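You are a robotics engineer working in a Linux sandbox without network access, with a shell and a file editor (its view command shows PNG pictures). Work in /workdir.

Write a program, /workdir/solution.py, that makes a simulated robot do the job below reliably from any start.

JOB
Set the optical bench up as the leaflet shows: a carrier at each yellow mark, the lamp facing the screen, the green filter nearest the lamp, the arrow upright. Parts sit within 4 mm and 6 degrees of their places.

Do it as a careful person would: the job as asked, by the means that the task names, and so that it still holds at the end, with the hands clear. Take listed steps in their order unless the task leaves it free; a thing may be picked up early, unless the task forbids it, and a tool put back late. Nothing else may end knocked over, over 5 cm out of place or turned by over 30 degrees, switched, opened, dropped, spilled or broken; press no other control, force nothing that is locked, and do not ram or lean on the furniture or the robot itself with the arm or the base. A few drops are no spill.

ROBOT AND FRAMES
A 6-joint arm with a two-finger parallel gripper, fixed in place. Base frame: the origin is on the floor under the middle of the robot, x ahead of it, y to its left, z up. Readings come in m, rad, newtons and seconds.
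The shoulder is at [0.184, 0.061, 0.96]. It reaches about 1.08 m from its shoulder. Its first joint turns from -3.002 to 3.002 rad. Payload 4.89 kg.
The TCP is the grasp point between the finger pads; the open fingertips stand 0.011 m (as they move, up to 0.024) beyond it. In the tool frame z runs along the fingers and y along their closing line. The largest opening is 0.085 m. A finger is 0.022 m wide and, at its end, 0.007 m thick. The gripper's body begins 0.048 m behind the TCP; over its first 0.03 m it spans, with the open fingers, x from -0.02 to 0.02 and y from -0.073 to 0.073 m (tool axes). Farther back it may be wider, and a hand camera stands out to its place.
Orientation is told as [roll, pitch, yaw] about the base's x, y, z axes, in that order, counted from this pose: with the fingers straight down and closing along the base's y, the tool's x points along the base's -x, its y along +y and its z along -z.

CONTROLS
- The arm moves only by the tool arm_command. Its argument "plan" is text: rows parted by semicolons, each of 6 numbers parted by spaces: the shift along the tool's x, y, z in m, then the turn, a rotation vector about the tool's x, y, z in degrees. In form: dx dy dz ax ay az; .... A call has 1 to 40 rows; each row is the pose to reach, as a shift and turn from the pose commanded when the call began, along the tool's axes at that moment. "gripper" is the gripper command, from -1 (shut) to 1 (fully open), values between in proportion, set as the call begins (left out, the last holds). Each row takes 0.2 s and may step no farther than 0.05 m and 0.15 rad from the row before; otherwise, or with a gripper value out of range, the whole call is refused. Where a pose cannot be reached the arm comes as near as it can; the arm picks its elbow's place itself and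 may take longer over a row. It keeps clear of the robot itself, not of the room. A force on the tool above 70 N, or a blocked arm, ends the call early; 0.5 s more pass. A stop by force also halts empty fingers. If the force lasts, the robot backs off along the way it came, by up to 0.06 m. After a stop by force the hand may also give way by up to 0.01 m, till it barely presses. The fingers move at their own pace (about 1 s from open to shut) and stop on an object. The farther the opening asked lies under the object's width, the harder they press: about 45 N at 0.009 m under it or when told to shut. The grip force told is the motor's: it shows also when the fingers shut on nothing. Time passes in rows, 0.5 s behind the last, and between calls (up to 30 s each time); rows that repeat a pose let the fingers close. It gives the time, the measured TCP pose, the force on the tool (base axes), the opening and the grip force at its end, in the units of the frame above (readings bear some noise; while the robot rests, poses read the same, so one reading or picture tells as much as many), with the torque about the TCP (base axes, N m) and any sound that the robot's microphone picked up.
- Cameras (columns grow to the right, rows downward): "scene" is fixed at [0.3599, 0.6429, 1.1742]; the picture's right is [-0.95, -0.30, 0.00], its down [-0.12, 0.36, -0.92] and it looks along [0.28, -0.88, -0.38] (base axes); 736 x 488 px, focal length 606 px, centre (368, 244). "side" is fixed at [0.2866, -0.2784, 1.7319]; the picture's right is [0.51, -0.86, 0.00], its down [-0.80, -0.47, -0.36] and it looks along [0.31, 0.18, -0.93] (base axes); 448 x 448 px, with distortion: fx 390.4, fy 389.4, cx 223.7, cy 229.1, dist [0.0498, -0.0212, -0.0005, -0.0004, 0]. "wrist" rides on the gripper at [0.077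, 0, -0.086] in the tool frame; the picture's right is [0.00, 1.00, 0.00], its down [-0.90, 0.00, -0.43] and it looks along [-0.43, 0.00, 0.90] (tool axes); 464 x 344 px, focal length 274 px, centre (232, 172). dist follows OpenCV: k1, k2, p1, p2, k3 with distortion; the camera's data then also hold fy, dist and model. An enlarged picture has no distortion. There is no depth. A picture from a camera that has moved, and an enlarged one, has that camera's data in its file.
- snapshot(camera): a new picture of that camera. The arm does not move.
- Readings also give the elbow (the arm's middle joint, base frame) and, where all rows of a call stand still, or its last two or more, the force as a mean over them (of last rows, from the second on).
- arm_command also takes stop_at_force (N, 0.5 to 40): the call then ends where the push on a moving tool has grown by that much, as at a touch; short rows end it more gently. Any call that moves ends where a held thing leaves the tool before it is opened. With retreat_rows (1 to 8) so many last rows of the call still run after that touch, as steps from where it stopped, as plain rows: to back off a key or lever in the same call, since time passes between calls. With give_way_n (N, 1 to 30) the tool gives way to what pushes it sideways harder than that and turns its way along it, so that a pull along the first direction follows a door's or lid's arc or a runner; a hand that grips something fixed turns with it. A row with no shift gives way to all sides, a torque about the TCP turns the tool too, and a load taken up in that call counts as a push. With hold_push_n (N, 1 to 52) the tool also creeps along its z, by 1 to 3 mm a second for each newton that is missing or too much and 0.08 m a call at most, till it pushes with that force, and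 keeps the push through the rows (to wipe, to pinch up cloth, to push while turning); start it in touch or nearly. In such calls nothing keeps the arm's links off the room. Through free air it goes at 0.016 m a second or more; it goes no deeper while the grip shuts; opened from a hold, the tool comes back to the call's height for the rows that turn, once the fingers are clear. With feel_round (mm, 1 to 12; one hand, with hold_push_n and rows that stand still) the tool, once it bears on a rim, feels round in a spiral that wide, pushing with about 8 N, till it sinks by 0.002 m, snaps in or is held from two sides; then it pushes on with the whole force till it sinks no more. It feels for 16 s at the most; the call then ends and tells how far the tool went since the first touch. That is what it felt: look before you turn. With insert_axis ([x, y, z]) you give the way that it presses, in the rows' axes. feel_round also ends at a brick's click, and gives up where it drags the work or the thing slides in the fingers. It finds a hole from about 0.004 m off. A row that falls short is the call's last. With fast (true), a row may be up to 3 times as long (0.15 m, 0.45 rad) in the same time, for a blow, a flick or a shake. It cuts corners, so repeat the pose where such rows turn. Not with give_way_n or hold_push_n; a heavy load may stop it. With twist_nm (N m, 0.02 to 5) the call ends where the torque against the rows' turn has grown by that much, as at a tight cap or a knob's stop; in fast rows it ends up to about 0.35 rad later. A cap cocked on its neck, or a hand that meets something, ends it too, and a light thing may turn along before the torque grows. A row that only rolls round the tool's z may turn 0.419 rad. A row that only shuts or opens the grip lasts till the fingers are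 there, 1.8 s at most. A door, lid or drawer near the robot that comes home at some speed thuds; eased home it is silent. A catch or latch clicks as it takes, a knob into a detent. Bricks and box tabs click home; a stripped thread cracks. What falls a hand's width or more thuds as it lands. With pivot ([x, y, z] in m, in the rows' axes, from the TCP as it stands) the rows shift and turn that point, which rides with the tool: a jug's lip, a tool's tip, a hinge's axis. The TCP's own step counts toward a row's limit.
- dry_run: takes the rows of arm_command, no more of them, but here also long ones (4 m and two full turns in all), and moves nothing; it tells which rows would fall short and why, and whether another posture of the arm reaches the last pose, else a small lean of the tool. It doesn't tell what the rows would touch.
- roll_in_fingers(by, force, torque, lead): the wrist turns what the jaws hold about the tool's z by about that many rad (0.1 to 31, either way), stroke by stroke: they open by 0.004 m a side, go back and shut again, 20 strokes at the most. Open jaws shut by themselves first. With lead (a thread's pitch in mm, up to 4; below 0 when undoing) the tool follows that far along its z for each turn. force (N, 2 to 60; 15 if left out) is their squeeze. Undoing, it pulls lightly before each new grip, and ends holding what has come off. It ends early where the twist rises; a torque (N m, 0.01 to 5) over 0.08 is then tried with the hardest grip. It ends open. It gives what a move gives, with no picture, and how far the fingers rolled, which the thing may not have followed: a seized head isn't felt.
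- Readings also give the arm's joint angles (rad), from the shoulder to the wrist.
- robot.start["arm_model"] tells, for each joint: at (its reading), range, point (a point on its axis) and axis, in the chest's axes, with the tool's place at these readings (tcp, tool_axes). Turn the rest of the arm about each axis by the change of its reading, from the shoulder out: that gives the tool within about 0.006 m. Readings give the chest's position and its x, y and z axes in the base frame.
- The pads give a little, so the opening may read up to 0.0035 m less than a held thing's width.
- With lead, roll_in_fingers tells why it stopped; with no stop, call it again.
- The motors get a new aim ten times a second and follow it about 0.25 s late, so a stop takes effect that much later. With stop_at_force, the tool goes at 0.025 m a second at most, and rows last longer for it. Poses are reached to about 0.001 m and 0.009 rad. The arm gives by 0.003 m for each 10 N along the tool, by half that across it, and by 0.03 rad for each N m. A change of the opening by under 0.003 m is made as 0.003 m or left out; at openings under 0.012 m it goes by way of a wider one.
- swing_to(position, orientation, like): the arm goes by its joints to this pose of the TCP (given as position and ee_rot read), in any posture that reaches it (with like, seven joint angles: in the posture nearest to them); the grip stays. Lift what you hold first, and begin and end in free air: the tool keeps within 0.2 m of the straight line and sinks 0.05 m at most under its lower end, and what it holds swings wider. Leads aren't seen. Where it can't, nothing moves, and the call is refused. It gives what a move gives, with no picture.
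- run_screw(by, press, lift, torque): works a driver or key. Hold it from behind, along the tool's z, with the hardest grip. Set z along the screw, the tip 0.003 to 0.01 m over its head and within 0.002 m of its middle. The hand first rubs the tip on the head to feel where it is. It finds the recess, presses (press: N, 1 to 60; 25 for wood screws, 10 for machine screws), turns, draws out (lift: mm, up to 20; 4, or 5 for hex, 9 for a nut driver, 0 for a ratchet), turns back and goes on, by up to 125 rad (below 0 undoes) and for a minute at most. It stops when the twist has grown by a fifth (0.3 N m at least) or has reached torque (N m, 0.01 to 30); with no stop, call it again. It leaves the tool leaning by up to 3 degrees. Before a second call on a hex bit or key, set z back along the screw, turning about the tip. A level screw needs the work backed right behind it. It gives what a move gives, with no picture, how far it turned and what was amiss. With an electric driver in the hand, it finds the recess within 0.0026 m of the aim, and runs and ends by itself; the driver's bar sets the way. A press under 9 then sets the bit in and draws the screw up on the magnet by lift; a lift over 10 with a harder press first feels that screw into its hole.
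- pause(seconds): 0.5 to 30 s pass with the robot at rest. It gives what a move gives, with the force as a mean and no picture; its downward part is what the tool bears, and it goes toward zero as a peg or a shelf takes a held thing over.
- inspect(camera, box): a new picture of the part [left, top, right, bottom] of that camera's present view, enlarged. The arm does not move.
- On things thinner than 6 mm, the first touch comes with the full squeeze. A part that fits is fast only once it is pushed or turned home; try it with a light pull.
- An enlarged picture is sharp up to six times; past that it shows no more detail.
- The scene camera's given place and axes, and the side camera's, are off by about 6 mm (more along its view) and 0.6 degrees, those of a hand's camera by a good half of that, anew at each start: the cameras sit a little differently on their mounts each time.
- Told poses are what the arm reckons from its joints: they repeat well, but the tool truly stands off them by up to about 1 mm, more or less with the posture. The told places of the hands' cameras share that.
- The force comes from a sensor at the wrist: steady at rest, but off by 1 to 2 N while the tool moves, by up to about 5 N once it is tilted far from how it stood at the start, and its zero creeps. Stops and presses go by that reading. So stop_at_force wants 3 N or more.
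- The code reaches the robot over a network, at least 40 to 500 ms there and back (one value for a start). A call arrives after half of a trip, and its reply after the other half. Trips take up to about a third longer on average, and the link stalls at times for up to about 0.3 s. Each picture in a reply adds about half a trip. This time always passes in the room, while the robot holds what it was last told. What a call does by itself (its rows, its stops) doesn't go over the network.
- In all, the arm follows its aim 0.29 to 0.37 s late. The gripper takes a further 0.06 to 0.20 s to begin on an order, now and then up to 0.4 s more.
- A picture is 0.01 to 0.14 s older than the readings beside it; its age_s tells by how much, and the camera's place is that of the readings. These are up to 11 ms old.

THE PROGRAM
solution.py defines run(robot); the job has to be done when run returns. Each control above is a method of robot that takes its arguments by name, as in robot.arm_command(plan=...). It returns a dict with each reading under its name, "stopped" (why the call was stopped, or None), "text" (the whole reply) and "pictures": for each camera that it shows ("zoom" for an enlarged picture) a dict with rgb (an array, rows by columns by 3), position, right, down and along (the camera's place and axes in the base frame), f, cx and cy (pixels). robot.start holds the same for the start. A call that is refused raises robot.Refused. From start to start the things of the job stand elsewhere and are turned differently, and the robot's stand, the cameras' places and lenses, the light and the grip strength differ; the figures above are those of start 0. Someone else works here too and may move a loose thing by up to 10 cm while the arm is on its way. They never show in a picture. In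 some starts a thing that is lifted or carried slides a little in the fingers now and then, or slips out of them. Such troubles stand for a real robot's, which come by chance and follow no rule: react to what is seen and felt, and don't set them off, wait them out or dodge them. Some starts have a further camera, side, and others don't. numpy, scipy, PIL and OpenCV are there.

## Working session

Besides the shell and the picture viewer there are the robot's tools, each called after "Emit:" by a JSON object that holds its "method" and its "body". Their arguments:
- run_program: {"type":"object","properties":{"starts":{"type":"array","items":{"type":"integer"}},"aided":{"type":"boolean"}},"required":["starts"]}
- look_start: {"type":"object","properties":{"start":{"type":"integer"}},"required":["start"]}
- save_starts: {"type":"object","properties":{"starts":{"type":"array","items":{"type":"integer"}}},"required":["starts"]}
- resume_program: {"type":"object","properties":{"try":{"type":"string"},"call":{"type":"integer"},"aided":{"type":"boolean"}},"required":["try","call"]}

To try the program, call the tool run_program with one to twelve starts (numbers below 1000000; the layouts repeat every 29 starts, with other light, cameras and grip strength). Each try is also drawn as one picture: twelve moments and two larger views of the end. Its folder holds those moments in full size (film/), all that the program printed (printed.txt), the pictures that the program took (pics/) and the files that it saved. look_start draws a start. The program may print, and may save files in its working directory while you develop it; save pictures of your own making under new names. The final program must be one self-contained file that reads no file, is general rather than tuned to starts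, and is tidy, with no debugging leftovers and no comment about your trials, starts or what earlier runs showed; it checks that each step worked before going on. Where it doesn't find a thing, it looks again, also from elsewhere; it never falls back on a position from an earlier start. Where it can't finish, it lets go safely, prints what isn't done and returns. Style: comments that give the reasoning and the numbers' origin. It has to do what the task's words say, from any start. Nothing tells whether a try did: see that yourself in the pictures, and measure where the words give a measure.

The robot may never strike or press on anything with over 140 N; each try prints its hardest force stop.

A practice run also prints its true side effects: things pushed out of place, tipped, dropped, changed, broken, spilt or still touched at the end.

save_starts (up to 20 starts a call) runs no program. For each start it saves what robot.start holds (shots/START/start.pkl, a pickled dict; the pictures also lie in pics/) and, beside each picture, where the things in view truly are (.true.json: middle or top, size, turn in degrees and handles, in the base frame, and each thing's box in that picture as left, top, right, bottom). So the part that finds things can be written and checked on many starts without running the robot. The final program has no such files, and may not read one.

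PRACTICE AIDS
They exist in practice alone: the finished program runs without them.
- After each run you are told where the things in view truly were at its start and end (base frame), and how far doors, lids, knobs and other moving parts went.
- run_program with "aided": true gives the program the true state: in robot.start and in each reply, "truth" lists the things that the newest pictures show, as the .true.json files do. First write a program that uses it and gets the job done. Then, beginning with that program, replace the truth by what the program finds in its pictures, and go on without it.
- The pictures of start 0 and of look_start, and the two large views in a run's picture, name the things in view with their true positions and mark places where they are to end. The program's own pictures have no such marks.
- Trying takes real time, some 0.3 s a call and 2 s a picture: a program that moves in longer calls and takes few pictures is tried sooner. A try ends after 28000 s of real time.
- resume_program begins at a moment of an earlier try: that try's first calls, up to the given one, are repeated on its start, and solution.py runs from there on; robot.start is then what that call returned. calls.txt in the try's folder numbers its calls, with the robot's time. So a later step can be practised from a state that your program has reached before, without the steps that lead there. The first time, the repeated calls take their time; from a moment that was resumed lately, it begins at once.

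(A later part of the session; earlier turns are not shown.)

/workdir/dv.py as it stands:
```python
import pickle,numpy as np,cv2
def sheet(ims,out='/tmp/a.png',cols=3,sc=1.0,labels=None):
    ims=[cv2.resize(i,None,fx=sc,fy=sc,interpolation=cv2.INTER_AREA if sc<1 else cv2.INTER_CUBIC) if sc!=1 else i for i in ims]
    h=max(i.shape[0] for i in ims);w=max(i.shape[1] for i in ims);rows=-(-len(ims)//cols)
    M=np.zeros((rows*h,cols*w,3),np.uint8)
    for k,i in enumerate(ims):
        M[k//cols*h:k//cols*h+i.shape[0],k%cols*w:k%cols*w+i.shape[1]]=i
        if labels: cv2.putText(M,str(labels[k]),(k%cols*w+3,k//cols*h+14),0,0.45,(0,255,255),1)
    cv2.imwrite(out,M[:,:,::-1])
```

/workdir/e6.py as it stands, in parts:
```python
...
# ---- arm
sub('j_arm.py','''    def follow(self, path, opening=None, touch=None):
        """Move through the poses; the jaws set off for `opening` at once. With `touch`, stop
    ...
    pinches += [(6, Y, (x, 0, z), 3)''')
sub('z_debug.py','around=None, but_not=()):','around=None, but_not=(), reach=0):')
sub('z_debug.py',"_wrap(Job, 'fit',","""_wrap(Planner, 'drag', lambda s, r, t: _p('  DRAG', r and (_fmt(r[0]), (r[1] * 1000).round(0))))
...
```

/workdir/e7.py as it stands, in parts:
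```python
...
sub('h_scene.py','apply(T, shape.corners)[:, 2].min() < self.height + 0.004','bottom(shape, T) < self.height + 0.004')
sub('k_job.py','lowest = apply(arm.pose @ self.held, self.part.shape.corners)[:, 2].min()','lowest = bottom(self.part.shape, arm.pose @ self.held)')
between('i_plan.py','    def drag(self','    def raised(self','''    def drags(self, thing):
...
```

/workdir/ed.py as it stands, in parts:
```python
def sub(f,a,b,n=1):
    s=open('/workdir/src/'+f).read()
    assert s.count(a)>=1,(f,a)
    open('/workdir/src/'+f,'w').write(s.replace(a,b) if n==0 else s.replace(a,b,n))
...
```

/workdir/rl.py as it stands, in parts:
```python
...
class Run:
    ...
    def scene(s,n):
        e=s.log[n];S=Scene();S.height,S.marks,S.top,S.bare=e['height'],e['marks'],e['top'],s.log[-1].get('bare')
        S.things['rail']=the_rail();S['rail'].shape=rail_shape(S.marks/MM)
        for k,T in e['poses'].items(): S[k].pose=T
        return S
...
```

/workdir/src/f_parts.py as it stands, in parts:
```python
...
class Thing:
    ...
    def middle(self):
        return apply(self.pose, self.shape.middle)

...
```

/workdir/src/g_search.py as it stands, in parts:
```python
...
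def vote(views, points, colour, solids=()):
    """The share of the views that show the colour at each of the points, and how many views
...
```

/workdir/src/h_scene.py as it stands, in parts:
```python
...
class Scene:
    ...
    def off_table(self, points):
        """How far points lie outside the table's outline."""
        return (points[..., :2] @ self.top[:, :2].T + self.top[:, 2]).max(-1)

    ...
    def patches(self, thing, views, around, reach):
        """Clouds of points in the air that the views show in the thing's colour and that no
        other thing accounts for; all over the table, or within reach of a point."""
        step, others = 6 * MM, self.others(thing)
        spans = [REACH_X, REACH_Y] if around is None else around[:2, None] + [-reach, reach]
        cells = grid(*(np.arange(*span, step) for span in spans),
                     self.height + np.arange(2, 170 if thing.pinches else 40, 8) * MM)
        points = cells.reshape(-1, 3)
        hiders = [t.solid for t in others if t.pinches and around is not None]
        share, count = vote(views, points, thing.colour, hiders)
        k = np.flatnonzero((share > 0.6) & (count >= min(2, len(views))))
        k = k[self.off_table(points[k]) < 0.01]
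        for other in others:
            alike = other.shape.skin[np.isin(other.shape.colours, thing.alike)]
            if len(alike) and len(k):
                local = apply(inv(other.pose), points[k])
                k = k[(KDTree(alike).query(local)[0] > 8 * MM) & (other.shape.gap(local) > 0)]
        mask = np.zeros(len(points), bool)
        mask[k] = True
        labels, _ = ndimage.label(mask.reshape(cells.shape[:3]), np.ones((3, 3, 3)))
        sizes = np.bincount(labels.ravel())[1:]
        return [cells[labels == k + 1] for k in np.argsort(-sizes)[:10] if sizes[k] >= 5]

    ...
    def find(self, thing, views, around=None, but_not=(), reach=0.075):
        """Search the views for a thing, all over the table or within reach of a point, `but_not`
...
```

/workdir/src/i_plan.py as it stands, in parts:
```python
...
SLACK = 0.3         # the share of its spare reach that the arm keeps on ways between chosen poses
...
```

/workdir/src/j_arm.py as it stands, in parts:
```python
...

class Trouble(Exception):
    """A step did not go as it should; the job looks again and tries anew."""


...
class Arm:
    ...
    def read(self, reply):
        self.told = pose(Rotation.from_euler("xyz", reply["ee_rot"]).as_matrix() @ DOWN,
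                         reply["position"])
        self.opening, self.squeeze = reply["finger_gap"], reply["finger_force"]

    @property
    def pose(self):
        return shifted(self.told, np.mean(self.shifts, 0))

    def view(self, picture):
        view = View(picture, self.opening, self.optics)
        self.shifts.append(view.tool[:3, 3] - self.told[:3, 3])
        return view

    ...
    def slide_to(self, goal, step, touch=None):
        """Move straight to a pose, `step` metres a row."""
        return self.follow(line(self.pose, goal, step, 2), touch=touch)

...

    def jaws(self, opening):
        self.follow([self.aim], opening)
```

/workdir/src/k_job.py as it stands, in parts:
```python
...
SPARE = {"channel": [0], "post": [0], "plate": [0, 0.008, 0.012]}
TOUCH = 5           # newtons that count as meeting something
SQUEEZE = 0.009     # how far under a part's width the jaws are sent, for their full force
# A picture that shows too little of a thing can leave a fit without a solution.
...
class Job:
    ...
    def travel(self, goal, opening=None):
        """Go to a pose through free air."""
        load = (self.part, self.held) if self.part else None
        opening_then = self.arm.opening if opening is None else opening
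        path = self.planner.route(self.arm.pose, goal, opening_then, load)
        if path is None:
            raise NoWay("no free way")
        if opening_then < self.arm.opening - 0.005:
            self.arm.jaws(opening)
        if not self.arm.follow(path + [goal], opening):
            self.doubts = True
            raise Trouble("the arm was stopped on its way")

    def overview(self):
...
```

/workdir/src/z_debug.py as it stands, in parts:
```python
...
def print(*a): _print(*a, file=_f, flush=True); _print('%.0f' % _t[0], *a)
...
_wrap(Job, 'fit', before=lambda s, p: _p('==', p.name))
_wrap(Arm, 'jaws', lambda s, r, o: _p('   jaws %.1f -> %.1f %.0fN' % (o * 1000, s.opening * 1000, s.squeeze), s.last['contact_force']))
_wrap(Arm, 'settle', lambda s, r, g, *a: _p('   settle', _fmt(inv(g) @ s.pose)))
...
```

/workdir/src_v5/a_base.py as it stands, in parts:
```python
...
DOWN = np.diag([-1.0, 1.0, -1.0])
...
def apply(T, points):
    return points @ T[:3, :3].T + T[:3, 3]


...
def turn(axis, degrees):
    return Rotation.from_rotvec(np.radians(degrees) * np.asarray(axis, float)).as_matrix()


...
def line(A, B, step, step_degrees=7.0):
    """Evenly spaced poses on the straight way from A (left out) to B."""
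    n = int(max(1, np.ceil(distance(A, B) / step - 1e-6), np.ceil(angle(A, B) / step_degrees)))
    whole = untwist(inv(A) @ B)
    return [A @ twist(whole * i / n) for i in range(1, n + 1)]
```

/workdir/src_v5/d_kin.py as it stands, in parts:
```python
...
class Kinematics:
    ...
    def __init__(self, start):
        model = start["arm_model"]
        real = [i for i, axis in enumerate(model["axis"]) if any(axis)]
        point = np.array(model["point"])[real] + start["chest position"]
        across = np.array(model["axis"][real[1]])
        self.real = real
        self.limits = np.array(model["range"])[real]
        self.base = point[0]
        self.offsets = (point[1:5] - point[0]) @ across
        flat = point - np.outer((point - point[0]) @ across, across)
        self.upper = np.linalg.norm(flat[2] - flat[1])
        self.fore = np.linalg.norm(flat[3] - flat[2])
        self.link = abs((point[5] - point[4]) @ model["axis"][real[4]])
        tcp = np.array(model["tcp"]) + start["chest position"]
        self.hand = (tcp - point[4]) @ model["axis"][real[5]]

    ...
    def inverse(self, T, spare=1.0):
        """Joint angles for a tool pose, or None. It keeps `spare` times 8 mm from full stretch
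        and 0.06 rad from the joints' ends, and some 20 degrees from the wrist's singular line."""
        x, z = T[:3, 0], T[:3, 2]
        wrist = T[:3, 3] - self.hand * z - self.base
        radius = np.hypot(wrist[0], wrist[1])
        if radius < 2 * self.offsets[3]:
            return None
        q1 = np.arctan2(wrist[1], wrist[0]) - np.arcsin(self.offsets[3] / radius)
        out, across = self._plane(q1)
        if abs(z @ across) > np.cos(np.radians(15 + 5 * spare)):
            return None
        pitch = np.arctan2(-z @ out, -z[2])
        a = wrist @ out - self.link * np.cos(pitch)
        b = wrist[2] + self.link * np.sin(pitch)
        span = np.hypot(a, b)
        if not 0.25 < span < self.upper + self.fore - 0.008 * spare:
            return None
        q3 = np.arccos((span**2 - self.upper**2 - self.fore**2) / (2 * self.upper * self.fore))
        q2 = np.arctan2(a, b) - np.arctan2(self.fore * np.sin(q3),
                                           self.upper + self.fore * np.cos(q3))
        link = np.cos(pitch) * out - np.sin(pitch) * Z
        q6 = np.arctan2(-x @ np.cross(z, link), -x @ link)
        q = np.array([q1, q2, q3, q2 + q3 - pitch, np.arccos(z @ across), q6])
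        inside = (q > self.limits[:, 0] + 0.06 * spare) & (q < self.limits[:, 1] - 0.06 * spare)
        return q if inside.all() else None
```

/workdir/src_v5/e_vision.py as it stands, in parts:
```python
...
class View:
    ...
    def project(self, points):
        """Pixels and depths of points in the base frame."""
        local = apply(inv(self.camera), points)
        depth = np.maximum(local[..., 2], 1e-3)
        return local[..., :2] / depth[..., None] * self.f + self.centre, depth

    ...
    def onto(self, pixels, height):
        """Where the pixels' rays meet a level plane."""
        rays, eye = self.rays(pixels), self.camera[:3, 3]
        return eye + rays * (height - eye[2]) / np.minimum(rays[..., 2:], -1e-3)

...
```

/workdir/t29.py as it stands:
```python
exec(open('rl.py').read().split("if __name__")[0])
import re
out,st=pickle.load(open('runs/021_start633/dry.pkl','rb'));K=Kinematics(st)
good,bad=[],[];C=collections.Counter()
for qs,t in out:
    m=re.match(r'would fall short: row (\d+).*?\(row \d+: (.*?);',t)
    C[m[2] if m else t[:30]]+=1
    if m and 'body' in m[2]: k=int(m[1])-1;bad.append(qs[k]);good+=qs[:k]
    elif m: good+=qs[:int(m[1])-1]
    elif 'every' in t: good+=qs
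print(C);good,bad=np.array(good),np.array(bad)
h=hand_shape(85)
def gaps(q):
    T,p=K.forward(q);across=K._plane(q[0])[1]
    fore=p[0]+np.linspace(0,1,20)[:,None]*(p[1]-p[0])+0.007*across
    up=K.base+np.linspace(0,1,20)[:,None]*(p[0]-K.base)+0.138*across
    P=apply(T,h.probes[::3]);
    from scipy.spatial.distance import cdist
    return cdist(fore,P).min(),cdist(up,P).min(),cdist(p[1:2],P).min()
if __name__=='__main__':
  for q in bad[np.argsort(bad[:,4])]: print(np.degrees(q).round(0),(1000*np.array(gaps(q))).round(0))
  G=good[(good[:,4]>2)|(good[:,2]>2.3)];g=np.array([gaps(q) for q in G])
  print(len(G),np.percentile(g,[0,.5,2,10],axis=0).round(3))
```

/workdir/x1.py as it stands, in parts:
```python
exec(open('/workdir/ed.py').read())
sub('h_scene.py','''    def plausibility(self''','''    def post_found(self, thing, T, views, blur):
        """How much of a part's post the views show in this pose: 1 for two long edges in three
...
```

```bash
cd /workdir && export OMP_NUM_THREADS=1 && python3 t29.py | awk 'NR<=40 || NR%8==0' | head -70; cat lib.py; grep -n "body" runs/020_start633/log.txt | head -5
```

```text
Counter({'every row is in reach': 328, "the arm would meet the robot's body": 56, 'joint 3 at its end (1 is at the shoulder)': 26, 'joint 6 at its end (1 is at the shoulder)': 9, "the arm can't take that pose from this posture": 1})
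[-43.  47. 143.  25.  34. -90.] [88. 58. 93.]
[  5.  37. 123.  44.  38. 113.] [ 89. 215.  94.]
[-35.  25. 125.  78.  64. 136.] [103. 237. 108.]
[  5.   4. 139.  66.  70. -34.] [109.  84. 114.]
[-32.  20. 134.  60.  77. -37.] [112.  82. 118.]
[-37.  25. 132.  62.  87.  88.] [114.  72. 119.]
[-41.   8. 134.  62. 102.  -4.] [113.  68. 117.]
[-11.  17. 137.  67. 104. -16.] [110.  66. 116.]
[-13.  28. 142. 110. 115. 109.] [104. 189. 110.]
[  7.  31. 132.  59. 116. 104.] [103. 125. 108.]
[-22.   2. 136.  52. 119.  80.] [101.  93. 106.]
[-34.  28. 133.  49. 120. -37.] [69. 96. 74.]
[-27.  17. 134.  46. 120.  94.] [100.  94. 105.]
[-59.   7. 130.  33. 123.  85.] [ 92.  97. 103.]
[-45.  41. 122. 239. 125. 116.] [ 83. 213.  96.]
[   6.   28.  141.   96.  127. -111.] [ 94. 184.  98.]
[-43.  18. 136.  37. 132. 103.] [83. 76. 84.]
[-39.   2. 140.  33. 133. 129.] [76. 59. 84.]
[-29.  11. 138.  64. 135. 161.] [ 78. 136.  79.]
[-31.  27. 146. 115. 136. 144.] [ 79. 208.  80.]
[-16.  19. 136.  40. 136.  66.] [79. 98. 86.]
[  -8.   30.   99.  121.  146. -115.] [ 71. 422.  69.]
[ -41.   34.  132.  121.  147. -136.] [ 68. 328.  65.]
[ -34.   19.  141.  121.  147. -131.] [ 68. 270.  66.]
[-29.  16. 133. 155. 147.  57.] [ 68. 323.  66.]
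[  9.   5.  90. 108. 147.  47.] [ 70. 434.  67.]
[-37.  38. 125. 160. 147.  75.] [ 69. 343.  68.]
[-20.  43. 134. 220. 147. 139.] [ 62. 220.  64.]
[ -48.   29.   71.  106.  147. -118.] [ 68. 438.  66.]
[ -25.   41.   79.  111.  148. -146.] [ 69. 433.  66.]
[-32.  27.  96. 158. 148.  60.] [ 67. 372.  64.]
[ -35.   32.   81.   96.  148. -133.] [ 66. 443.  63.]
[ -59.   18.   49.  167.  148. -127.] [ 66. 357.  64.]
[-15.  18. 134. 139. 149. -99.] [ 71. 331.  70.]
[-29.   1. 114. 202. 149. 101.] [ 67. 291.  67.]
[  5.  28.  53. 142. 149. -95.] [ 71. 396.  71.]
[   1.   41.  122.   98.  149. -116.] [ 65. 349.  63.]
[-12.  12.  50.  31. 150.  72.] [ 59. 323.  61.]
[ -8.  12.  94. 191. 150.  52.] [ 64. 316.  61.]
[ -22.    4.   78.  147.  151. -103.] [ 64. 390.  63.]
[ -18.   42.  115.   43.  155. -115.] [ 57. 291.  54.]
import pickle,time,sys,glob
from dv import *
for f in sorted(glob.glob('src/[a-w]_*.py')): exec(compile(open(f).read(),f,'exec'))
np.set_printoptions(precision=4,suppress=True,linewidth=170)
REC=[30,2,33,6,41,15,46,23,55,27,48,0]
def load(s):
    items,truth,st=pickle.load(open(f'runs/009_start{s}/log.pkl','rb'));o=Optics()
    V={}
    for i in items: V.setdefault(i['tag'],[]).append(View(i['pic'],0.085,o))
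    o.learn_tint(V['survey']);return V,o,truth,st
def draw(view,items,sc=1):
    im=view.rgb.astype(np.uint8).copy()
    if sc!=1: im=cv2.resize(im,None,fx=sc,fy=sc,interpolation=cv2.INTER_CUBIC)
    for k,(sh,T) in enumerate(items):
        oth=[(s.pieces,U) for j,(s,U) in enumerate(items) if j!=k]
        P,px,n,dp,rim=view.edges(sh,T,oth)
        for p,r in zip((px+0.5)*sc-0.5,rim): cv2.circle(im,(int(p[0]*16),int(p[1]*16)),9,(0,255,0) if r==1 else (0,255,255),-1,cv2.LINE_AA,4)
    return im
PAL=dict(bare=(0,255,255),table=(190,180,150),yellow=(255,230,0),blue=(0,60,255),red=(255,0,0),green=(0,200,0),wood=(160,90,20),white=(255,255,255),dark=(0,0,0))
def classes(v):
    im=np.full(v.rgb.shape,(120,0,140),np.uint8)
    for c,m in v.masks.items(): im[m>0]=PAL[c]
    im[v.uncovered()==0]=(70,70,70);return im
228: 864.0| 289    STOP  [0.9, 0.7, 0.6] ["out of reach, approached as far as the arm can: row 2 (row 2: the arm would meet the robot's body; short by 0.007 m and 0.0 rad)"]
229: 866.2| 290    STOP  [0.3, 1.2, 0.5] ["out of reach, approached as far as the arm can: row 1 (row 1: the arm would meet the robot's body; short by 0.005 m and 0.0 rad)"]
231: 867.9| 291    STOP  [0.4, 1.4, 0.4] ["out of reach, approached as far as the arm can: row 2 (row 2: the arm would meet the robot's body; short by 0.004 m and 0.0 rad)"]
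233: 869.4| 291    STOP  [0.5, 1.0, 0.6] ["out of reach, approached as far as the arm can: row 1 (row 1: the arm would meet the robot's body; short by 0.005 m and 0.0 rad)"]
235: 870.9| 292    STOP  [0.8, 0.7, 0.8] ["out of reach, approached as far as the arm can: row 1 (row 1: the arm would meet the robot's body; short by 0.006 m and 0.0 rad)"]
```

```bash
cd /workdir && cat src/e_vision.py src/f_parts.py
```

```text
# ---------------------------------------------------------------- pictures

# Ranges of log(red / green), log(blue / green) and log(green). They count from the colour of
# the table top in the same picture, which cancels the light, the cast and the exposure.
COLOURS = {"table": [(-0.035, 0.035), (-0.03, 0.03), (-0.8, 0.5)],
           "yellow": [(0.05, 0.4), (-9, -0.5), (-1.6, 1)],
           "blue": [(-9, -0.1), (0.26, 9), (-2, 0.5)],
           "red": [(0.45, 9), (-0.3, 0.4), (-2.2, 0.5)],
           "green": [(-9, -0.22), (-9, -0.2), (-2, 0.5)],
           "wood": [(0.08, 0.2), (-0.27, -0.08), (-1, 0)],
           "white": [(-0.09, 0.025), (0.04, 0.16), (-0.6, 1)],
           "bare": [(-0.07, 0.11), (-0.11, 0.17), (-0.9, -0.05)],  # grey steel, or mirroring wood
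           "dark": [(-0.15, 0.15), (-0.15, 0.26), (-9, -0.8)]}


def tones(rgb):
    red, green, blue = np.moveaxis(np.log(rgb + 2), -1, 0)
    return np.stack([red - green, blue - green, green], -1)


class Optics:
    """What is learnt about the hand camera: its true seat, and the table's tint in it."""

    def __init__(self):
        self.mount, self.tint = np.eye(4), None

    def learn_tint(self, views):
        """The table top is the commonest tint among the bright pixels."""
        every = np.vstack([tones(v.smooth()[::3, ::3]).reshape(-1, 3) for v in views])
        bright = every[every[:, 2] > np.percentile(every[:, 2], 60), :2]
        counts, us, vs = np.histogram2d(*bright.T, bins=np.arange(-0.8, 0.8, 0.01))
        i, j = np.unravel_index(cv2.GaussianBlur(counts, (0, 0), 1).argmax(), counts.shape)
        self.tint = np.median(bright[np.abs(bright - [us[i], vs[j]]).max(1) < 0.03], axis=0)


class View:
    """One picture of the hand camera, with the places of camera and hand."""

    def __init__(self, picture, opening, optics):
        self.optics = optics
        self.rgb = picture["rgb"]
        axes = np.column_stack([picture[k] for k in ("right", "down", "along")])
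        self.told = pose(Rotation.from_matrix(axes).as_matrix(), picture["position"])
        self.tool = self.told @ inv(CAMERA)
        self.f, self.centre = picture["f"], np.array([picture["cx"], picture["cy"]]) - 0.5
        self.size = np.array(self.rgb.shape[1::-1])
        self.hand = (finger_pieces(round(opening, 3)), self.tool)
        smooth = self.smooth()
        self.brightness = smooth.mean(2)
        self.slopes = [cv2.Sobel(smooth, -1, i, 1 - i, scale=1 / 8) for i in (1, 0)]

    def smooth(self):
        return cv2.GaussianBlur(np.float32(self.rgb), (0, 0), 0.8)

    @property
    def camera(self):
        return self.told @ self.optics.mount

    def masks(self):
        """For each colour, where the picture has it."""
        tone = tones(self.smooth()) - np.r_[self.optics.tint, 0].astype(np.float32)
        table = np.abs(tone[..., :2]).max(2) < 0.03
        light = tone[..., 2]
        tone[..., 2] -= np.percentile(light[table] if table.mean() > 0.03 else light, 75)
        masks = {name: cv2.inRange(tone, *np.transpose(box).astype(float)) > 0
                 for name, box in COLOURS.items()}
        # Bare steel is neither the table nor the fringe where two other colours blur together.
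        bare = masks["bare"] & ((np.abs(tone[..., 1]) > 0.025) | (tone[..., 0] > 0.015))
        masks["bare"] = ndimage.binary_opening(bare, iterations=2)
        return masks

    def uncovered(self, solids=()):
        """Where neither the hand nor the solids are in the picture."""
        mask = np.ones(self.rgb.shape[:2], np.float32)
        for pieces, T in [self.hand, *solids]:
            for piece in pieces:
                pixels, depth = self.project(apply(T, piece.corners))
                if depth.min() > 0.01:
                    cv2.fillConvexPoly(mask, cv2.convexHull(pixels.round().astype(np.int32)), 0)
        mask = cv2.erode(mask, np.ones((9, 9)))
        mask[[0, -1]] = mask[:, [0, -1]] = 0
        return mask

    def project(self, points):
        """Pixels and depths of points in the base frame."""
        local = apply(inv(self.camera), points)
        depth = np.maximum(local[..., 2], 1e-3)
        return local[..., :2] / depth[..., None] * self.f + self.centre, depth

    def rays(self, pixels):
        local = (np.asarray(pixels, float) - self.centre) / self.f
        return np.concatenate([local, np.ones_like(local[..., :1])], -1) @ self.camera[:3, :3].T

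    def onto(self, pixels, height):
        """Where the pixels' rays meet a level plane."""
        rays, eye = self.rays(pixels), self.camera[:3, 3]
        return eye + rays * (height - eye[2]) / np.minimum(rays[..., 2:], -1e-3)

    def sees(self, points, solids, border=3):
        pixels = self.project(points)[0]
        seen = ((pixels > border) & (pixels < self.size - 1 - border)).all(1)
        eye = self.camera[:3, 3]
        lifted = points[seen] + 0.4 * MM * unit(eye - points[seen])
        seen[seen] = ~hidden(lifted, eye, [self.hand] + solids)
        return seen

    def edges(self, shape, T, solids):
        """The edge points of a shape that show: place in the shape, pixel, unit normal in the
        picture, depth, and how sure each is to stand out."""
        k, sure = shape.showing(apply(inv(T), self.camera[:3, 3]))
        seen = self.sees(apply(T, shape.points[k]), solids)
        k, sure = k[seen], sure[seen]
        pixels, depth = self.project(apply(T, shape.points[k]))
        ahead = self.project(apply(T, shape.points[k] + 0.1 * MM * shape.along[k]))[0]
        return shape.points[k], pixels, unit(ahead - pixels)[:, ::-1] * [1, -1], depth, sure

    def steps(self, pixels, normals, reach, most=4):
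        """The strongest colour steps across each edge point, within `reach` pixels: their
        offsets along the normal, and strengths from 0 to 1."""
        offsets = np.arange(-reach - 1, reach + 2, dtype=np.float32)
        tangents = normals[:, ::-1] * [1, -1]
        grid = pixels[:, None] + offsets[:, None] * normals[:, None]
        dx, dy = (sum(sample(s, grid + k * tangents[:, None]) for k in (-1.5, 0, 1.5)) / 3
                  for s in self.slopes)
        across, aslant = (np.linalg.norm(dx * v[:, None, :1] + dy * v[:, None, 1:], axis=2)
                          for v in (normals, tangents))
        # Contrast counts against the local brightness, so black on grey is an edge too.
        contrast = np.maximum(across - 1.5 * aslant, 0) / (sample(self.brightness, grid) + 40)
        before, here, after = across[:, :-2], across[:, 1:-1], across[:, 2:]
        contrast = np.where((here > before) & (here >= after), contrast[:, 1:-1], 0)
        exact = offsets[1:-1] + 0.5 * (before - after) / np.minimum(before - 2 * here + after, -1e-6)
        best = np.argsort(-contrast, axis=1)[:, :most]
        contrast = np.take_along_axis(contrast, best, 1)
        # The cameras' grain gives contrasts of about 0.01.
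        return np.take_along_axis(exact, best, 1), contrast**2 / (contrast**2 + 0.03**2)


def sample(image, pixels):
    """Bilinear lookup; `pixels` is rows by columns by 2."""
    return cv2.remap(image, pixels.astype(np.float32), None, cv2.INTER_LINEAR,
                     borderMode=cv2.BORDER_REPLICATE)


# ---------------------------------------------------------------- fitting shapes to pictures

class Matches:
    """The edges of one shape in one view, each with the colour steps found near it."""

    def __init__(self, view, shape, T, solids, reach):
        self.view = view
        self.points, pixels, self.normals, depth, self.sure = view.edges(shape, T, solids)
        self.scale = depth / view.f                     # metres a pixel
        self.places = self.strength = np.zeros((0, 1))
        if len(pixels):
            offsets, self.strength = view.steps(pixels, self.normals,
                                                int(reach / np.median(self.scale)) + 2)
            self.places = np.sum(pixels * self.normals, 1)[:, None] + offsets

    def misses(self, T, blur):
        """For each edge point the miss (m) to its likeliest step, and that step's weight."""
        pixels = self.view.project(apply(T, self.points))[0]
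        miss = (self.places - np.sum(pixels * self.normals, 1)[:, None]) * self.scale[:, None]
        blur = np.maximum(blur, 0.7 * self.scale)[:, None]
        weight = self.strength * np.exp(-0.5 * (miss / blur)**2)
        best = np.arange(len(miss)), weight.argmax(1)
        return miss[best], weight[best]

    def gradient(self, T, frame):
        """How each edge point moves across its edge for a small twist about `frame`."""
        points = apply(T, self.points)
        local = apply(inv(self.view.camera), points)
        slope = np.c_[self.normals, -np.sum(self.normals * local[:, :2], 1) / local[:, 2]]
        slope = slope @ self.view.camera[:3, :3].T @ frame[:3, :3]
        return np.c_[slope, np.cross(apply(inv(frame), points), slope)]


def refine(shape, T, views, solids, play, frame=None, blurs=(2, 1.2, 0.7, 0.4, 0.3), prior=None):
    """Fit a shape's pose to the colour steps in the views. `play` is how far it may be from
    the prior pose, as standard deviations (3 x mm, 3 x degrees) in `frame`: level axes through
    its middle unless given. Returns the pose and the share of its edges that were found."""
    prior = T if prior is None else prior
    frame = pose(p=apply(prior, shape.middle)) if frame is None else frame
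    stiffness = np.diag(1 / (np.asarray(play) * np.repeat([MM, np.pi / 180], 3))**2)
    for blur in np.array(blurs) * MM:
        matches = [Matches(view, shape, T, solids, 2.5 * blur) for view in views]
        for _ in range(3):
            H = stiffness.copy()
            g = -stiffness @ untwist(inv(frame) @ T @ inv(prior) @ frame)
            for m in matches:
                miss, weight = m.misses(T, blur)
                J = m.gradient(T, frame)
                # Neighbouring points share their errors: about five count as one.
                weight = weight / (5 * np.maximum(blur, m.scale)**2)
                H += (J.T * weight) @ J
                g += (J.T * weight) @ miss
            T = frame @ twist(np.linalg.solve(H, g)) @ inv(frame) @ T
    found = np.concatenate([m.misses(T, 0.5 * MM)[1] for m in matches])
    counts = np.concatenate([m.sure for m in matches])
    return T, float(found @ counts / (counts.sum() + 5))



def calibrate(optics, shape, T, views):
    """Fit the camera's seat on the hand together with the pose of a shape that stood still
    in views from many sides. Returns the pose."""
    # The seat is told to about 4 mm and 0.4 degrees; the shape is left free.
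    stiffness = np.diag(1 / np.repeat([0.05, 0.2, 5 * MM, 0.007], 3)**2)
    for blur in np.array([7, 6, 5, 4, 3, 2.5, 2, 1.4, 1, 0.7, 0.5, 0.35, 0.3]) * MM:
        matches = [Matches(view, shape, T, [], 2.5 * blur) for view in views]
        for _ in range(3):
            H, g = stiffness.copy(), -stiffness @ np.r_[np.zeros(6), untwist(optics.mount)]
            for m in matches:
                miss, weight = m.misses(T, blur)
                J = np.c_[m.gradient(T, T), -m.gradient(T, m.view.camera)]
                weight = weight / (5 * np.maximum(blur, m.scale)**2)
                H += (J.T * weight) @ J
                g += (J.T * weight) @ miss
            step = np.linalg.solve(H, g)
            T, optics.mount = T @ twist(step[:6]), optics.mount @ twist(step[6:])
    return T


# ---------------------------------------------------------------- the things of the job
# All sizes are in mm, measured on enlarged pictures. They are the sizes that a camera sees,
# which rounded edges make about 0.15 mm smaller a side than the solids.

def square(half, z, x=0):
    return [(x - half, -half, z), (x + half, -half, z), (x + half, half, z), (x - half, half, z)]


def post(top):
    """The square steel post of a mounted part. Its tapered tip is the part's origin."""
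    return Piece(square(3, 0) + square(5, 3) + square(5, top))


@functools.lru_cache(maxsize=None)
def carrier_shape():
    pieces = [block(17.85, (s * 12.55, s * 19.85), (0, 12), "dark") for s in (1, -1)]
    pieces += [block(17.85, 19.85, (12, 19.9), "dark"), block(10.8, 10.8, (19.9, 43.75), "dark")]
    lines = outline(square(5.6, 43.75), Z)
    for s, x in itertools.product((1, -1), (0.83, -0.83)):      # the white index line
        lines += outline([(x, s * 10.8, 19.9), (x, s * 19.85, 19.9)], Z, False)
        lines += outline([(x, s * 19.85, 3), (x, s * 19.85, 19.9)], s * Y, False)
    return Shape(pieces, lines)


def frame_shape(half_width, half_depth, grooves, colour):
    """A bar on a post, and two uprights with grooves 4 mm wide."""
    pieces = [post(34.1), block(half_width, half_depth, (34.1, 39.85), colour)]
    walls = [-half_depth] + [y + side for y in grooves for side in (-2, 2)] + [half_depth]
    for s in (1, -1):
        lip, back = s * (half_width - 8.2), s * (half_width - 3.8)
        pieces.append(block((back, s * half_width), half_depth, (39.85, 77.9), colour))
        pieces += [block((lip, back), wall, (39.85, 77.9), colour)
                   for wall in zip(walls[::2], walls[1::2])]
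    return Shape(pieces)


def lens_shape():
    ring = drum([(26.9, -6), (27.9, -5), (27.9, 5), (26.9, 6)], 65, "yellow")
    lines = outline(circle(20.9, 6, 65), Y) + outline(circle(20.9, -6, 65), -Y)
    return Shape([post(38), ring], lines, paint=lambda p, colour:
                 np.where(np.hypot(p[:, 0], p[:, 2] - 65) < 21, "", colour))


def lamp_shape():
    """The lamp shines along its +y."""
    pieces = [post(45), drum([(18, -30), (21, -27), (21, 22)], 65, "red"),
              drum([(22.3, 22), (22.3, 31.5), (21.7, 32)], 65, "dark")]
    ribs = [(a, b, unit(((a + b) / 2 - 0.065 * Z) * [1, 0, 1]))
            for y in (-14.5, -24) for a, b, _ in outline(circle(21.3, y, 65), None)]
    return Shape(pieces, outline(circle(18, 32, 65), Y) + ribs, paint=lambda p, colour:
                 np.where((p[:, 1] > 31.9) & (np.hypot(p[:, 0], p[:, 2] - 65) < 18), "", colour))


def slide_shape(half_width, height, colour, figure=(), paint=None):
    """A plate 3 mm thick, with a figure (x, z) on both faces."""
    lines = [edge for s in (1, -1) if len(figure)
             for edge in outline([(x, s * 1.45, z) for x, z in figure], s * Y)]
    return Shape([block(half_width, 1.45, (0, height), colour)], lines, paint)


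def arrow_shape():
    figure = [(0, 43.5), (13, 27), (4.2, 27), (4.2, 8), (-4.2, 8), (-4.2, 27), (-13, 27)]
    return slide_shape(24.9, 56, "dark", figure, lambda p, colour:
                       np.where((np.abs(p[:, 0]) < 11) & (np.abs(p[:, 2] - 25) < 17), "", colour))


def rail_shape(marks):
    """The rail's origin is on the table under the ridge; its scale runs along +x."""
    ridge = [(x, s * y, z) for x in (-250, 250) for s in (1, -1)
             for y, z in ((12, 18), (12, 31.4), (9.6, 34))]
    pieces = [block(254.6, (-45.5, 29.4), (10, 18), "white"), Piece(ridge, "white")]
    pieces += [block((s * 220.4, s * 249.5), (-53.4, 45.3), (3, 10), "dark") for s in (1, -1)]
    lines = [edge for mark in marks for s in (1, -1)
             for edge in outline([(mark + s * 18, y, 18) for y in (-44.5, -13)], Z, False)]

    def paint(p, colour):
        marked = (np.abs(p[:, :1] - marks).min(1) < 18) & (p[:, 1] < -13) & (p[:, 2] > 17.9)
        return np.where(marked, "yellow", colour)

    return Shape(pieces, lines, paint, 3 * MM)


def wood_shape(half_length, half_width, height, holes=()):
    lines = [edge for x in holes for edge in outline(square(5.75, height, x), Z)]
    return Shape([block(half_length, half_width, (0, height), "wood")], lines, step=3 * MM)


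def leaflet_shape():
    """An A3 board that leans back by 28 degrees, towards its +y; its origin is its foot."""
    return Shape([Piece(block(210, (0, 3), (0, 297)).corners / MM @ turn(X, -28).T, "white")],
                 step=6 * MM)


def resting(shape):
    """Orientations in which a shape lies firmly on a table: the faces of its hull that have
    its centre of volume at least 3.5 mm inside them."""
    hull = Piece(shape.corners / MM)
    centre = np.average([p.middle for p in shape.pieces], 0, [p.hull.volume for p in shape.pieces])
    found = []
    for plane in hull.planes:
        R = Rotation.align_vectors([-Z], [plane[:3]])[0].as_matrix()
        foot = centre - (plane[:3] @ centre + plane[3]) * plane[:3]
        firm = hull.gap(foot + 3.5 * MM * np.array([X, -X, Y, -Y]) @ R).max() < 0.1 * MM
        if firm and all(R[2] @ other[2] < 0.95 for other in found):
            found.append(R)
    return found


# How far a fit may stray from its first guess: 3 x mm, then 3 x degrees.
FREE, SEATED, LEVEL = (4, 4, 4, 6, 6, 6), (2, 2, 0.7, 2, 2, 3), (3, 3, 0.3, 0.05, 0.05, 2)


class Thing:
    """A thing on the table. `colour` is what it is searched by. A pinch (rank, axis, point,
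    width) is a way to hold it: the jaws close along the axis on that width round that point,
    and rank 0 is the surest. Things without pinches stay where they are. `foot` names what it
    stands on, and `seats` lists for each kind of foot where this thing takes one.
    `lookalikes` are turns of it that change little in a picture, and `upended` is the turn,
    if any, that swaps its top and foot and changes nothing."""

    def __init__(self, name, shape, colour, pinches=(), foot=None, seats=None, lookalikes=(),
                 two_faced=True, upended=None):
        self.name, self.shape, self.colour = name, shape, colour
        self.alike = [colour] + ["white"] * (colour == "bare")      # what may pass for its colour
        self.pinches = [(rank, axis, np.array(point) * MM, width * MM)
                        for rank, axis, point, width in pinches]
        self.foot, self.seats = foot, seats or {}
        self.lookalikes, self.upended = lookalikes, upended
        self.twins = [np.eye(4), pose(turn(Z, 180))][:1 + two_faced]
        self.rests = np.array(resting(shape) if pinches else [np.eye(3)])
        self.play = FREE if pinches else LEVEL
        self.pose = None
        self.trace = None       # a point near which it was last known to be

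    @property
    def middle(self):
        return apply(self.pose, self.shape.middle)

    @property
    def solid(self):
        return self.shape.pieces, self.pose


def rolls(height, step):
    """Turns about a level axis through a part's faces, every `step` degrees."""
    axis = pose(p=(0, 0, height * MM))
    return [axis @ pose(turn(Y, a)) @ inv(axis) for a in range(step, 360, step)]


def carrier(number):
    pinches = [(0, Y, (0, 0, 34), 22), (1, X, (0, 0, 34), 22),
               (2, X, (0, 0, 16), 36), (3, Y, (0, 0, 12), 40)]
    return Thing(f"carrier {number}", carrier_shape(), "dark", pinches, "channel",
                 {"post": [(0, 0, 22)]}, [pose(turn(Z, 90))])


# Frames and slides are best held by their side edges: held by their faces, they are edge-on
# to the hand camera, which then cannot tell whether they have slid.

BY_THE_POST = [(rank, axis, (0, 0, z), 10) for rank, z in ((5.5, 27), (6, 20), (7, 10))
               for axis in (X, Y)]


def frame(name, half_width, half_depth, grooves, colour):
    width, depth, upright = 2 * half_width + 0.3, 2 * half_depth + 0.3, half_width - 4
    pinches = [(0, X, (0, 0, 58), width), (1, X, (0, 0, 68), width)] if width < 80 else []
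    pinches += [(5, Y, (0, 0, 37), depth)] + BY_THE_POST
    for x in upright, -upright:
        pinches += [(1.5, X, (x, 0, 60), 8.5), (4, Z, (x, 0, 56), 44), (6, Y, (x, 0, 62), depth),
                    (7, Y, (x, 0, 40), depth)]
    pinches += [(6, Z, (x, 0, 37), 6) for x in (20, -20) if width > 80]
    return Thing(name, frame_shape(half_width, half_depth, grooves, colour), colour, pinches,
                 "post", {"plate": [(0, y, 40) for y in grooves]})


def slide(name, shape, colour):
    width, _, height = np.ptp(shape.corners, axis=0) / MM
    pinches = [(0, X, (0, 0, height - 7), width + 0.2), (3, X, (0, 0, height / 2), width + 0.2),
               (3, Z, (0, 0, height / 2), height), (4, X, (0, 0, 7), width + 0.2)]
    pinches += [(4.5, X, (0, 0, z), width + 0.2) for z in (17, height - 18)]
    pinches += [(4.5, Z, (x, 0, height / 2), height) for x in (11 - width / 2, width / 2 - 11)]
    pinches += [(6, Y, (x, 0, z), 3) for x in (8 - width / 2, width / 2 - 8) for z in (8, height - 8)]
    turns = rolls(height / 2, 90)
    return Thing(name, shape, colour, pinches, "plate", lookalikes=turns,
                 upended=None if shape.drawn.any() else turns[1])


def holder(name, half_length, holes):
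    return Thing(name, wood_shape(half_length, 27.8, 23.8, holes), "wood",
                 seats={"post": [(x, 0, 5) for x in holes]})


def the_rail():
    """The rail, with its marks still to be read. A carrier may sit anywhere on its ridge."""
    return Thing("rail", rail_shape([1000]), "white", two_faced=False,
                 seats={"channel": [(x, 0, 22) for x in range(-232, 233, 4)]})


def kit():
    """Everything that stands on the table besides the rail, in the order in which it is
    searched: where a small thing could pass for part of a large one, the large one is first."""
    def across(rank, width):
        return [(rank + abs(a) / 25, turn(Y, a) @ X, (0, 0, 65), width)
                for a in (0, 30, -30, 60, -60)]

    rim = [(5, Y, 65 * Z + turn(Y, a) @ (23 * Z), 12) for a in range(-135, 136, 45)]
    things = [
        Thing("leaflet", leaflet_shape(), "white", two_faced=False),
        # The rack looks the same from both ends, but its slots do not: both ways are listed.
        Thing("rack", wood_shape(170, 26, 17), "wood",
              seats={"plate": [(x, 0, 3) for x in (-135, -55, -40, 40, 55, 135)]}),
        holder("long holder", 124.8, (-90.4, 0, 90.4)),
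        holder("short holder", 89.8, (-56, 56)),
        slide("arrow", arrow_shape(), "dark"),
        slide("screen", slide_shape(40, 60, "white"), "white"),
        slide("filter", slide_shape(24.9, 56, "green"), "green"),
        slide("aperture", slide_shape(24.95, 56, "bare", circle(6, 0, 25, 16)[:, ::2]), "bare"),
        frame("single frame", 29.35, 5.9, [0], "blue"),
        Thing("lens", lens_shape(), "yellow", across(0, 56) + rim + BY_THE_POST, "post",
              lookalikes=rolls(65, 8)),
        frame("double frame", 29.4, 13.85, [-9.2, 9.2], "yellow"),
        Thing("lamp", lamp_shape(), "red",
              [(0, Y, (0, 1, 65), 62), (1.5, Y, (0, 0, 28), 10), (2, X, (0, 0, 28), 10),
               (5, Z, (0, -17, 65), 42.4)] + across(2, 42.4) + BY_THE_POST[2:],
              "post", lookalikes=rolls(65, 8), two_faced=False),
        frame("wide frame", 44.3, 5.9, [0], "dark")] + [carrier(n + 1) for n in range(5)]
    return {thing.name: thing for thing in things}
```

```bash
cd /workdir && cp -r src src_v6 && export OMP_NUM_THREADS=1 && cat > /tmp/e1.py <<'EOF'
exec(open('/workdir/ed.py').read())
sub('d_kin.py','''        self.real = real
        self.limits = np.array(model["range"])[real]
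''','''        self.limits = np.array(model["range"])[real]
        # The wrist is singular when it is straight, and bent by 146 degrees the gripper meets it.
        self.limits[4] = np.radians([16, 144.5])
''')
sub('d_kin.py','''        """Joint angles for a tool pose, or None. It keeps `spare` times 8 mm from full stretch
        and 0.06 rad from the joints' ends, and some 20 degrees from the wrist's singular line."""''','''        """Joint angles for a tool pose, or None. It keeps `spare` times 8 mm from full stretch
        and 0.06 rad from the joints' ends, and the tool 0.3 m from the robot's middle."""''')
sub('d_kin.py','''        if radius < 2 * self.offsets[3]:
            return None
''','''        if radius < 2 * self.offsets[3] or np.hypot(*(T[:2, 3] - self.base[:2])) < 0.3:
            return None
''')
sub('d_kin.py','''        if abs(z @ across) > np.cos(np.radians(15 + 5 * spare)):
            return None
''','')
sub('j_arm.py','''        self.opening, self.squeeze = reply["finger_gap"], reply["finger_force"]
''','''        self.opening, self.bearing = reply["finger_gap"], np.degrees(reply["joint angles"][0])
''')
sub('j_arm.py','''    def jaws(self, opening):''','''    def ease(self):
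        """Draw the arm out of a pose at the end of its range, or in which it was stopped: some
        way towards an upright pose high over the middle of its reach."""
        R = turn(Z, self.bearing)
        easy = pose(R @ DOWN, self.model.base + R @ [0.55, self.model.offsets[3], 0.2])
        way = line(self.pose, easy, 0.01, 2)[2:]
        self.slide_to(next((T for T in way if self.model.inverse(T) is not None), easy), 0.005, TOUCH)

    def jaws(self, opening):''')
sub('j_arm.py','''class Trouble(Exception):''','''TOUCH = 5       # newtons that count as meeting something; the reading is off by up to 2


class Trouble(Exception):''')
sub('k_job.py','''TOUCH = 5           # newtons that count as meeting something
''','')
sub('k_job.py','''        load = (self.part, self.held) if self.part else None
        opening_then''','''        if self.arm.model.inverse(self.arm.pose, 1.5 * SLACK) is None:
            self.arm.ease()
        load = (self.part, self.held) if self.part else None
        opening_then''')
sub('k_job.py','''            self.doubts = True
            raise Trouble("the arm was stopped on its way")''','''            self.doubts = True
            self.arm.ease()
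            raise Trouble("the arm was stopped on its way")''')
sub('h_scene.py','''        k = k[self.off_table(points[k]) < 0.01]
''','''        k = k[self.off_table(points[k]) < 0.01]
        # The floor beyond the table may have any colour: it takes a view against the table.
        k = k[np.any([(vote([view], points[k], thing.colour)[0] > 0) & (self.off_table(
            view.onto(view.project(points[k])[0], self.height)) < 0) for view in views], 0)]
''')
sub('z_debug.py',"s.squeeze","s.last['finger_force']")
EOF
python3 /tmp/e1.py; grep -n "squeeze\|\.real" src/*.py *.py | head; python3 - <<'EOF'
import pickle
log=pickle.load(open('/workdir/runs/020_start613/log.pkl','rb'));print(log[-1]['start'].keys()); print(log[-1]['start']['joint angles'])
EOF
cat t23.py; cat t17.py
```

```text
src/x_explore.py:12:        s.last=r;s.T=pose(Rotation.from_euler('xyz',r['ee_rot']).as_matrix()@DOWN,r['position']);s.q=np.array(r['joint angles'])[s.k.real]
solution.py:314:        self.real = real
solution.py:1752:        self.opening, self.squeeze = reply["finger_gap"], reply["finger_force"]
solution.py:2325:_wrap(Arm, 'jaws', lambda s, r, o: _p('   jaws %.1f -> %.1f %.0fN' % (o * 1000, s.opening * 1000, s.squeeze), s.last['contact_force']))
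dict_keys(['stopped', 'text', 't', 'position', 'ee_rot', 'contact_force', 'ft_torque', 'finger_gap', 'finger_force', 'joint angles', 'elbow', 'chest position', 'chest axes', 'arm_model'])
[-1.084, 0.209, 0.0, 1.515, 1.726, 1.571, -1.084]
# search for fallen parts near the drop point
exec(open('rl.py').read().split("if __name__")[0])
import re
def cases():
    for d in sorted(glob.glob('runs/014_start*'))+sorted(glob.glob('runs/0[2-9]*_start*'))+sorted(glob.glob('runs/01[6-9]_start*')):
        L=open(d+'/log.txt').read().split('\n')
        for i,l in enumerate(L):
            m=re.search(r'DROP (.*?) \d+ \d+ \[(.*?)\]',l)
            if not m: continue
            name=m[1];p=np.array(m[2].split(),float)/1000
            f=[re.search(r'find %s v(\d+) ([\d.]+) \(\[(.*?)\]'%name,x) for x in L[i:i+14]];f=[x for x in f if x]
            if not f: continue
            n=int(f[0][1]);true=KNOWN.get((d[5:],name))
            if true is None and len(f)>1 and float(f[1][2])>0.3: true=eval(f[1][3])
            yield d,name,p,n,np.array(true) if true is not None else None
KNOWN={('014_start324','aperture'):[0.848,-0.310,0.7435],('014_start327','wide frame'):[0.58,-0.107,0.7745],('014_start327','filter'):[0.603,0.020,0.8795],('014_start331','lens'):[0.7755,-0.129,0.7925],('014_start331','aperture'):[0.8225,-0.285,0.7515]}
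if __name__=='__main__':
  last=None
  for k,(d,name,p,n,true) in enumerate(cases()):
    if k%int(sys.argv[2])!=int(sys.argv[1]) or (len(sys.argv)>3 and (d[5:],name) not in KNOWN): continue
    if d!=last: R=Run(d);last=d
    S=R.scene(n);t=S[name];t.pose=None;V=[R.view(k) for k in range(n-16,n+1)];p=np.r_[p[:2],S.height+0.03];out=[]
    for rep in range(3 if len(sys.argv)>3 else 1):
        t0=time.time();T,sc=S.find(t,V,p,reach=0.15)
        out.append('%.2f err %s %.0fs'%(sc,None if T is None or true is None else int(1000*np.linalg.norm(apply(T,t.shape.middle)-true)),time.time()-t0))
    print(d[5:],'%-13s'%name,'fell',None if true is None else int(1000*np.linalg.norm((true-p)[:2])),out,[(len(c),int(1000*np.linalg.norm(c.mean(0)-true))) for c in S.patches(t,V,p,0.15)] if true is not None else '',flush=True)
exec(open('rl.py').read().split("if __name__")[0])
for d in sys.argv[1:]:
    R=Run('runs/012_start'+d);S0=R.scene(22);o=Optics();o.tint=R.log[-1]['tint'];o.mount=R.log[22]['mount'].copy()
    vs=[R.view(n) for n in range(1,15)]
    for v in vs: v.optics=o
    S=Scene();S.things['rail']=S0['rail'];S.marks=S0.marks;S.find_table(vs,S0.height)
    for t in S.things.values():
        if t.pose is None:
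            t0=time.time();T,s=S.find(t,vs);t.pose=T
            print(d,t.name,'%.2f'%s,t.middle,'tilt %.0f yaw %.1f'%(np.degrees(np.arccos(min(1,T[2,2]))),np.degrees(np.arctan2(T[1,0],T[0,0]))),'pl %.2f'%S.plausibility(t,T,vs),'%.1fs'%(time.time()-t0),flush=True)
```

```bash
cd /workdir && export OMP_NUM_THREADS=1 && cat > t31.py <<'EOF'
exec(open('rl.py').read().split("if __name__")[0])
R=Run('020_start613');S=R.scene(219);t=S['wide frame'];t.pose=None
V=[R.view(k) for k in range(203,220)]
t0=time.time();c=S.patches(t,V,None,0);print([(len(x),x.mean(0).round(2).tolist()) for x in c],time.time()-t0)
for _ in range(3):
    t.pose=None;t0=time.time();T,s=S.find(t,V);print(s,apply(T,t.shape.middle),time.time()-t0)
EOF
python3 t31.py; (python3 t20.py 1 0 020_start633 019_start606 018_start374 019_start595 019_start602 > /tmp/c1.txt 2>&1 &) ; ls runs | tr '\n' ' '; sed -i 's/S.plausibility(t,T,vs)/S.plausibility(t,T,vs,0.45)/' t17.py; timeout 500 python3 t17.py $(ls runs | grep 012_ | sed 's/012_start//' | head -3)
```

```text
[(489, [1.07, -0.64, 0.8]), (267, [0.68, -0.01, 0.84]), (178, [1.04, -0.56, 0.78]), (96, [0.52, -0.8, 0.81]), (55, [0.72, -0.37, 0.75]), (52, [0.97, -0.2, 0.79]), (46, [0.7, -0.36, 0.81]), (32, [0.64, -0.18, 0.88]), (20, [0.67, -0.1, 0.86]), (17, [0.65, -0.21, 0.87])] 2.5054242610931396
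0.11918910657128311 [ 1.0699 -0.6343  0.8017] 11.45569920539856
0.13774141859758912 [ 1.0732 -0.6633  0.7941] 9.869560956954956
0.13897965649770916 [ 1.0731 -0.669   0.7931] 9.93236517906189
002_start1 004_start0 005_start0 006_start0 007_start0 008_start0 009_start0 009_start15 009_start2 009_start23 009_start27 009_start30 009_start33 009_start41 009_start46 009_start48 009_start55 009_start6 010_start0 011_start0 012_start0 012_start1 012_start10 012_start11 012_start2 012_start3 012_start4 012_start5 012_start6 012_start7 012_start8 012_start9 013_start291 013_start292 013_start294 013_start307 013_start313 013_start317 014_start324 014_start327 014_start331 014_start332 014_start333 015_start333 016_start360 016_start361 016_start364 016_start366 016_start367 017_start360 018_start368 018_start369 018_start372 018_start374 018_start376 019_start595 019_start602 019_start605 019_start606 019_start608 020_start611 020_start613 020_start621 020_start623 020_start633 021_start633 0 leaflet 0.57 [ 1.0245 -0.1098  0.8725] tilt 0 yaw -88.1 pl 1.00 4.4s
0 rack 0.51 [ 0.8341 -0.322   0.749 ] tilt 0 yaw -95.1 pl 1.00 2.9s
0 long holder 0.41 [0.8053 0.0609 0.7524] tilt 0 yaw 90.1 pl 1.00 3.1s
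0 short holder 0.43 [0.5259 0.0486 0.7524] tilt 0 yaw -88.7 pl 1.00 2.3s
0 arrow 0.50 [ 0.8456 -0.1879  0.7717] tilt 2 yaw -95.0 pl 1.00 2.0s
0 screen 0.44 [ 0.8371 -0.2823  0.7735] tilt 1 yaw -95.2 pl 1.00 7.4s
0 filter 0.43 [ 0.8234 -0.4569  0.7717] tilt 2 yaw -95.2 pl 0.93 4.1s
0 aperture 0.33 [ 0.8285 -0.3773  0.7716] tilt 1 yaw -94.5 pl 1.00 7.3s
0 single frame 0.59 [0.8056 0.1525 0.7845] tilt 1 yaw 89.5 pl 1.00 2.1s
0 lens 0.56 [ 0.8058 -0.0289  0.7921] tilt 1 yaw 89.8 pl 1.00 6.2s
0 double frame 0.44 [0.6462 0.1739 0.755 ] tilt 90 yaw 21.4 pl 1.00 10.5s
0 lamp 0.42 [ 0.8789 -0.0073  0.7604] tilt 86 yaw 161.1 pl 1.00 12.7s
0 wide frame 0.59 [0.5247 0.1046 0.7844] tilt 1 yaw -89.0 pl 1.00 2.2s
0 carrier 1 0.43 [ 0.5881 -0.5096  0.7619] tilt 1 yaw 17.0 pl 1.00 8.9s
0 carrier 2 0.42 [ 0.5156 -0.3056  0.7623] tilt 1 yaw -90.9 pl 1.00 7.4s
0 carrier 3 0.41 [ 0.526  -0.1268  0.7626] tilt 0 yaw 74.9 pl 1.00 7.6s
0 carrier 4 0.40 [ 0.5726 -0.3787  0.7622] tilt 1 yaw 81.1 pl 1.00 7.8s
0 carrier 5 0.40 [ 0.561  -0.2405  0.7612] tilt 1 yaw 57.1 pl 1.00 7.7sTraceback (most recent call last):
  File "/workdir/t17.py", line 3, in <module>
    R=Run('runs/012_start'+d);S0=R.scene(22);o=Optics();o.tint=R.log[-1]['tint'];o.mount=R.log[22]['mount'].copy()
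  File "<string>", line 5, in __init__
FileNotFoundError: [Errno 2] No such file or directory: 'runs/012_start1/log.pkl'
```

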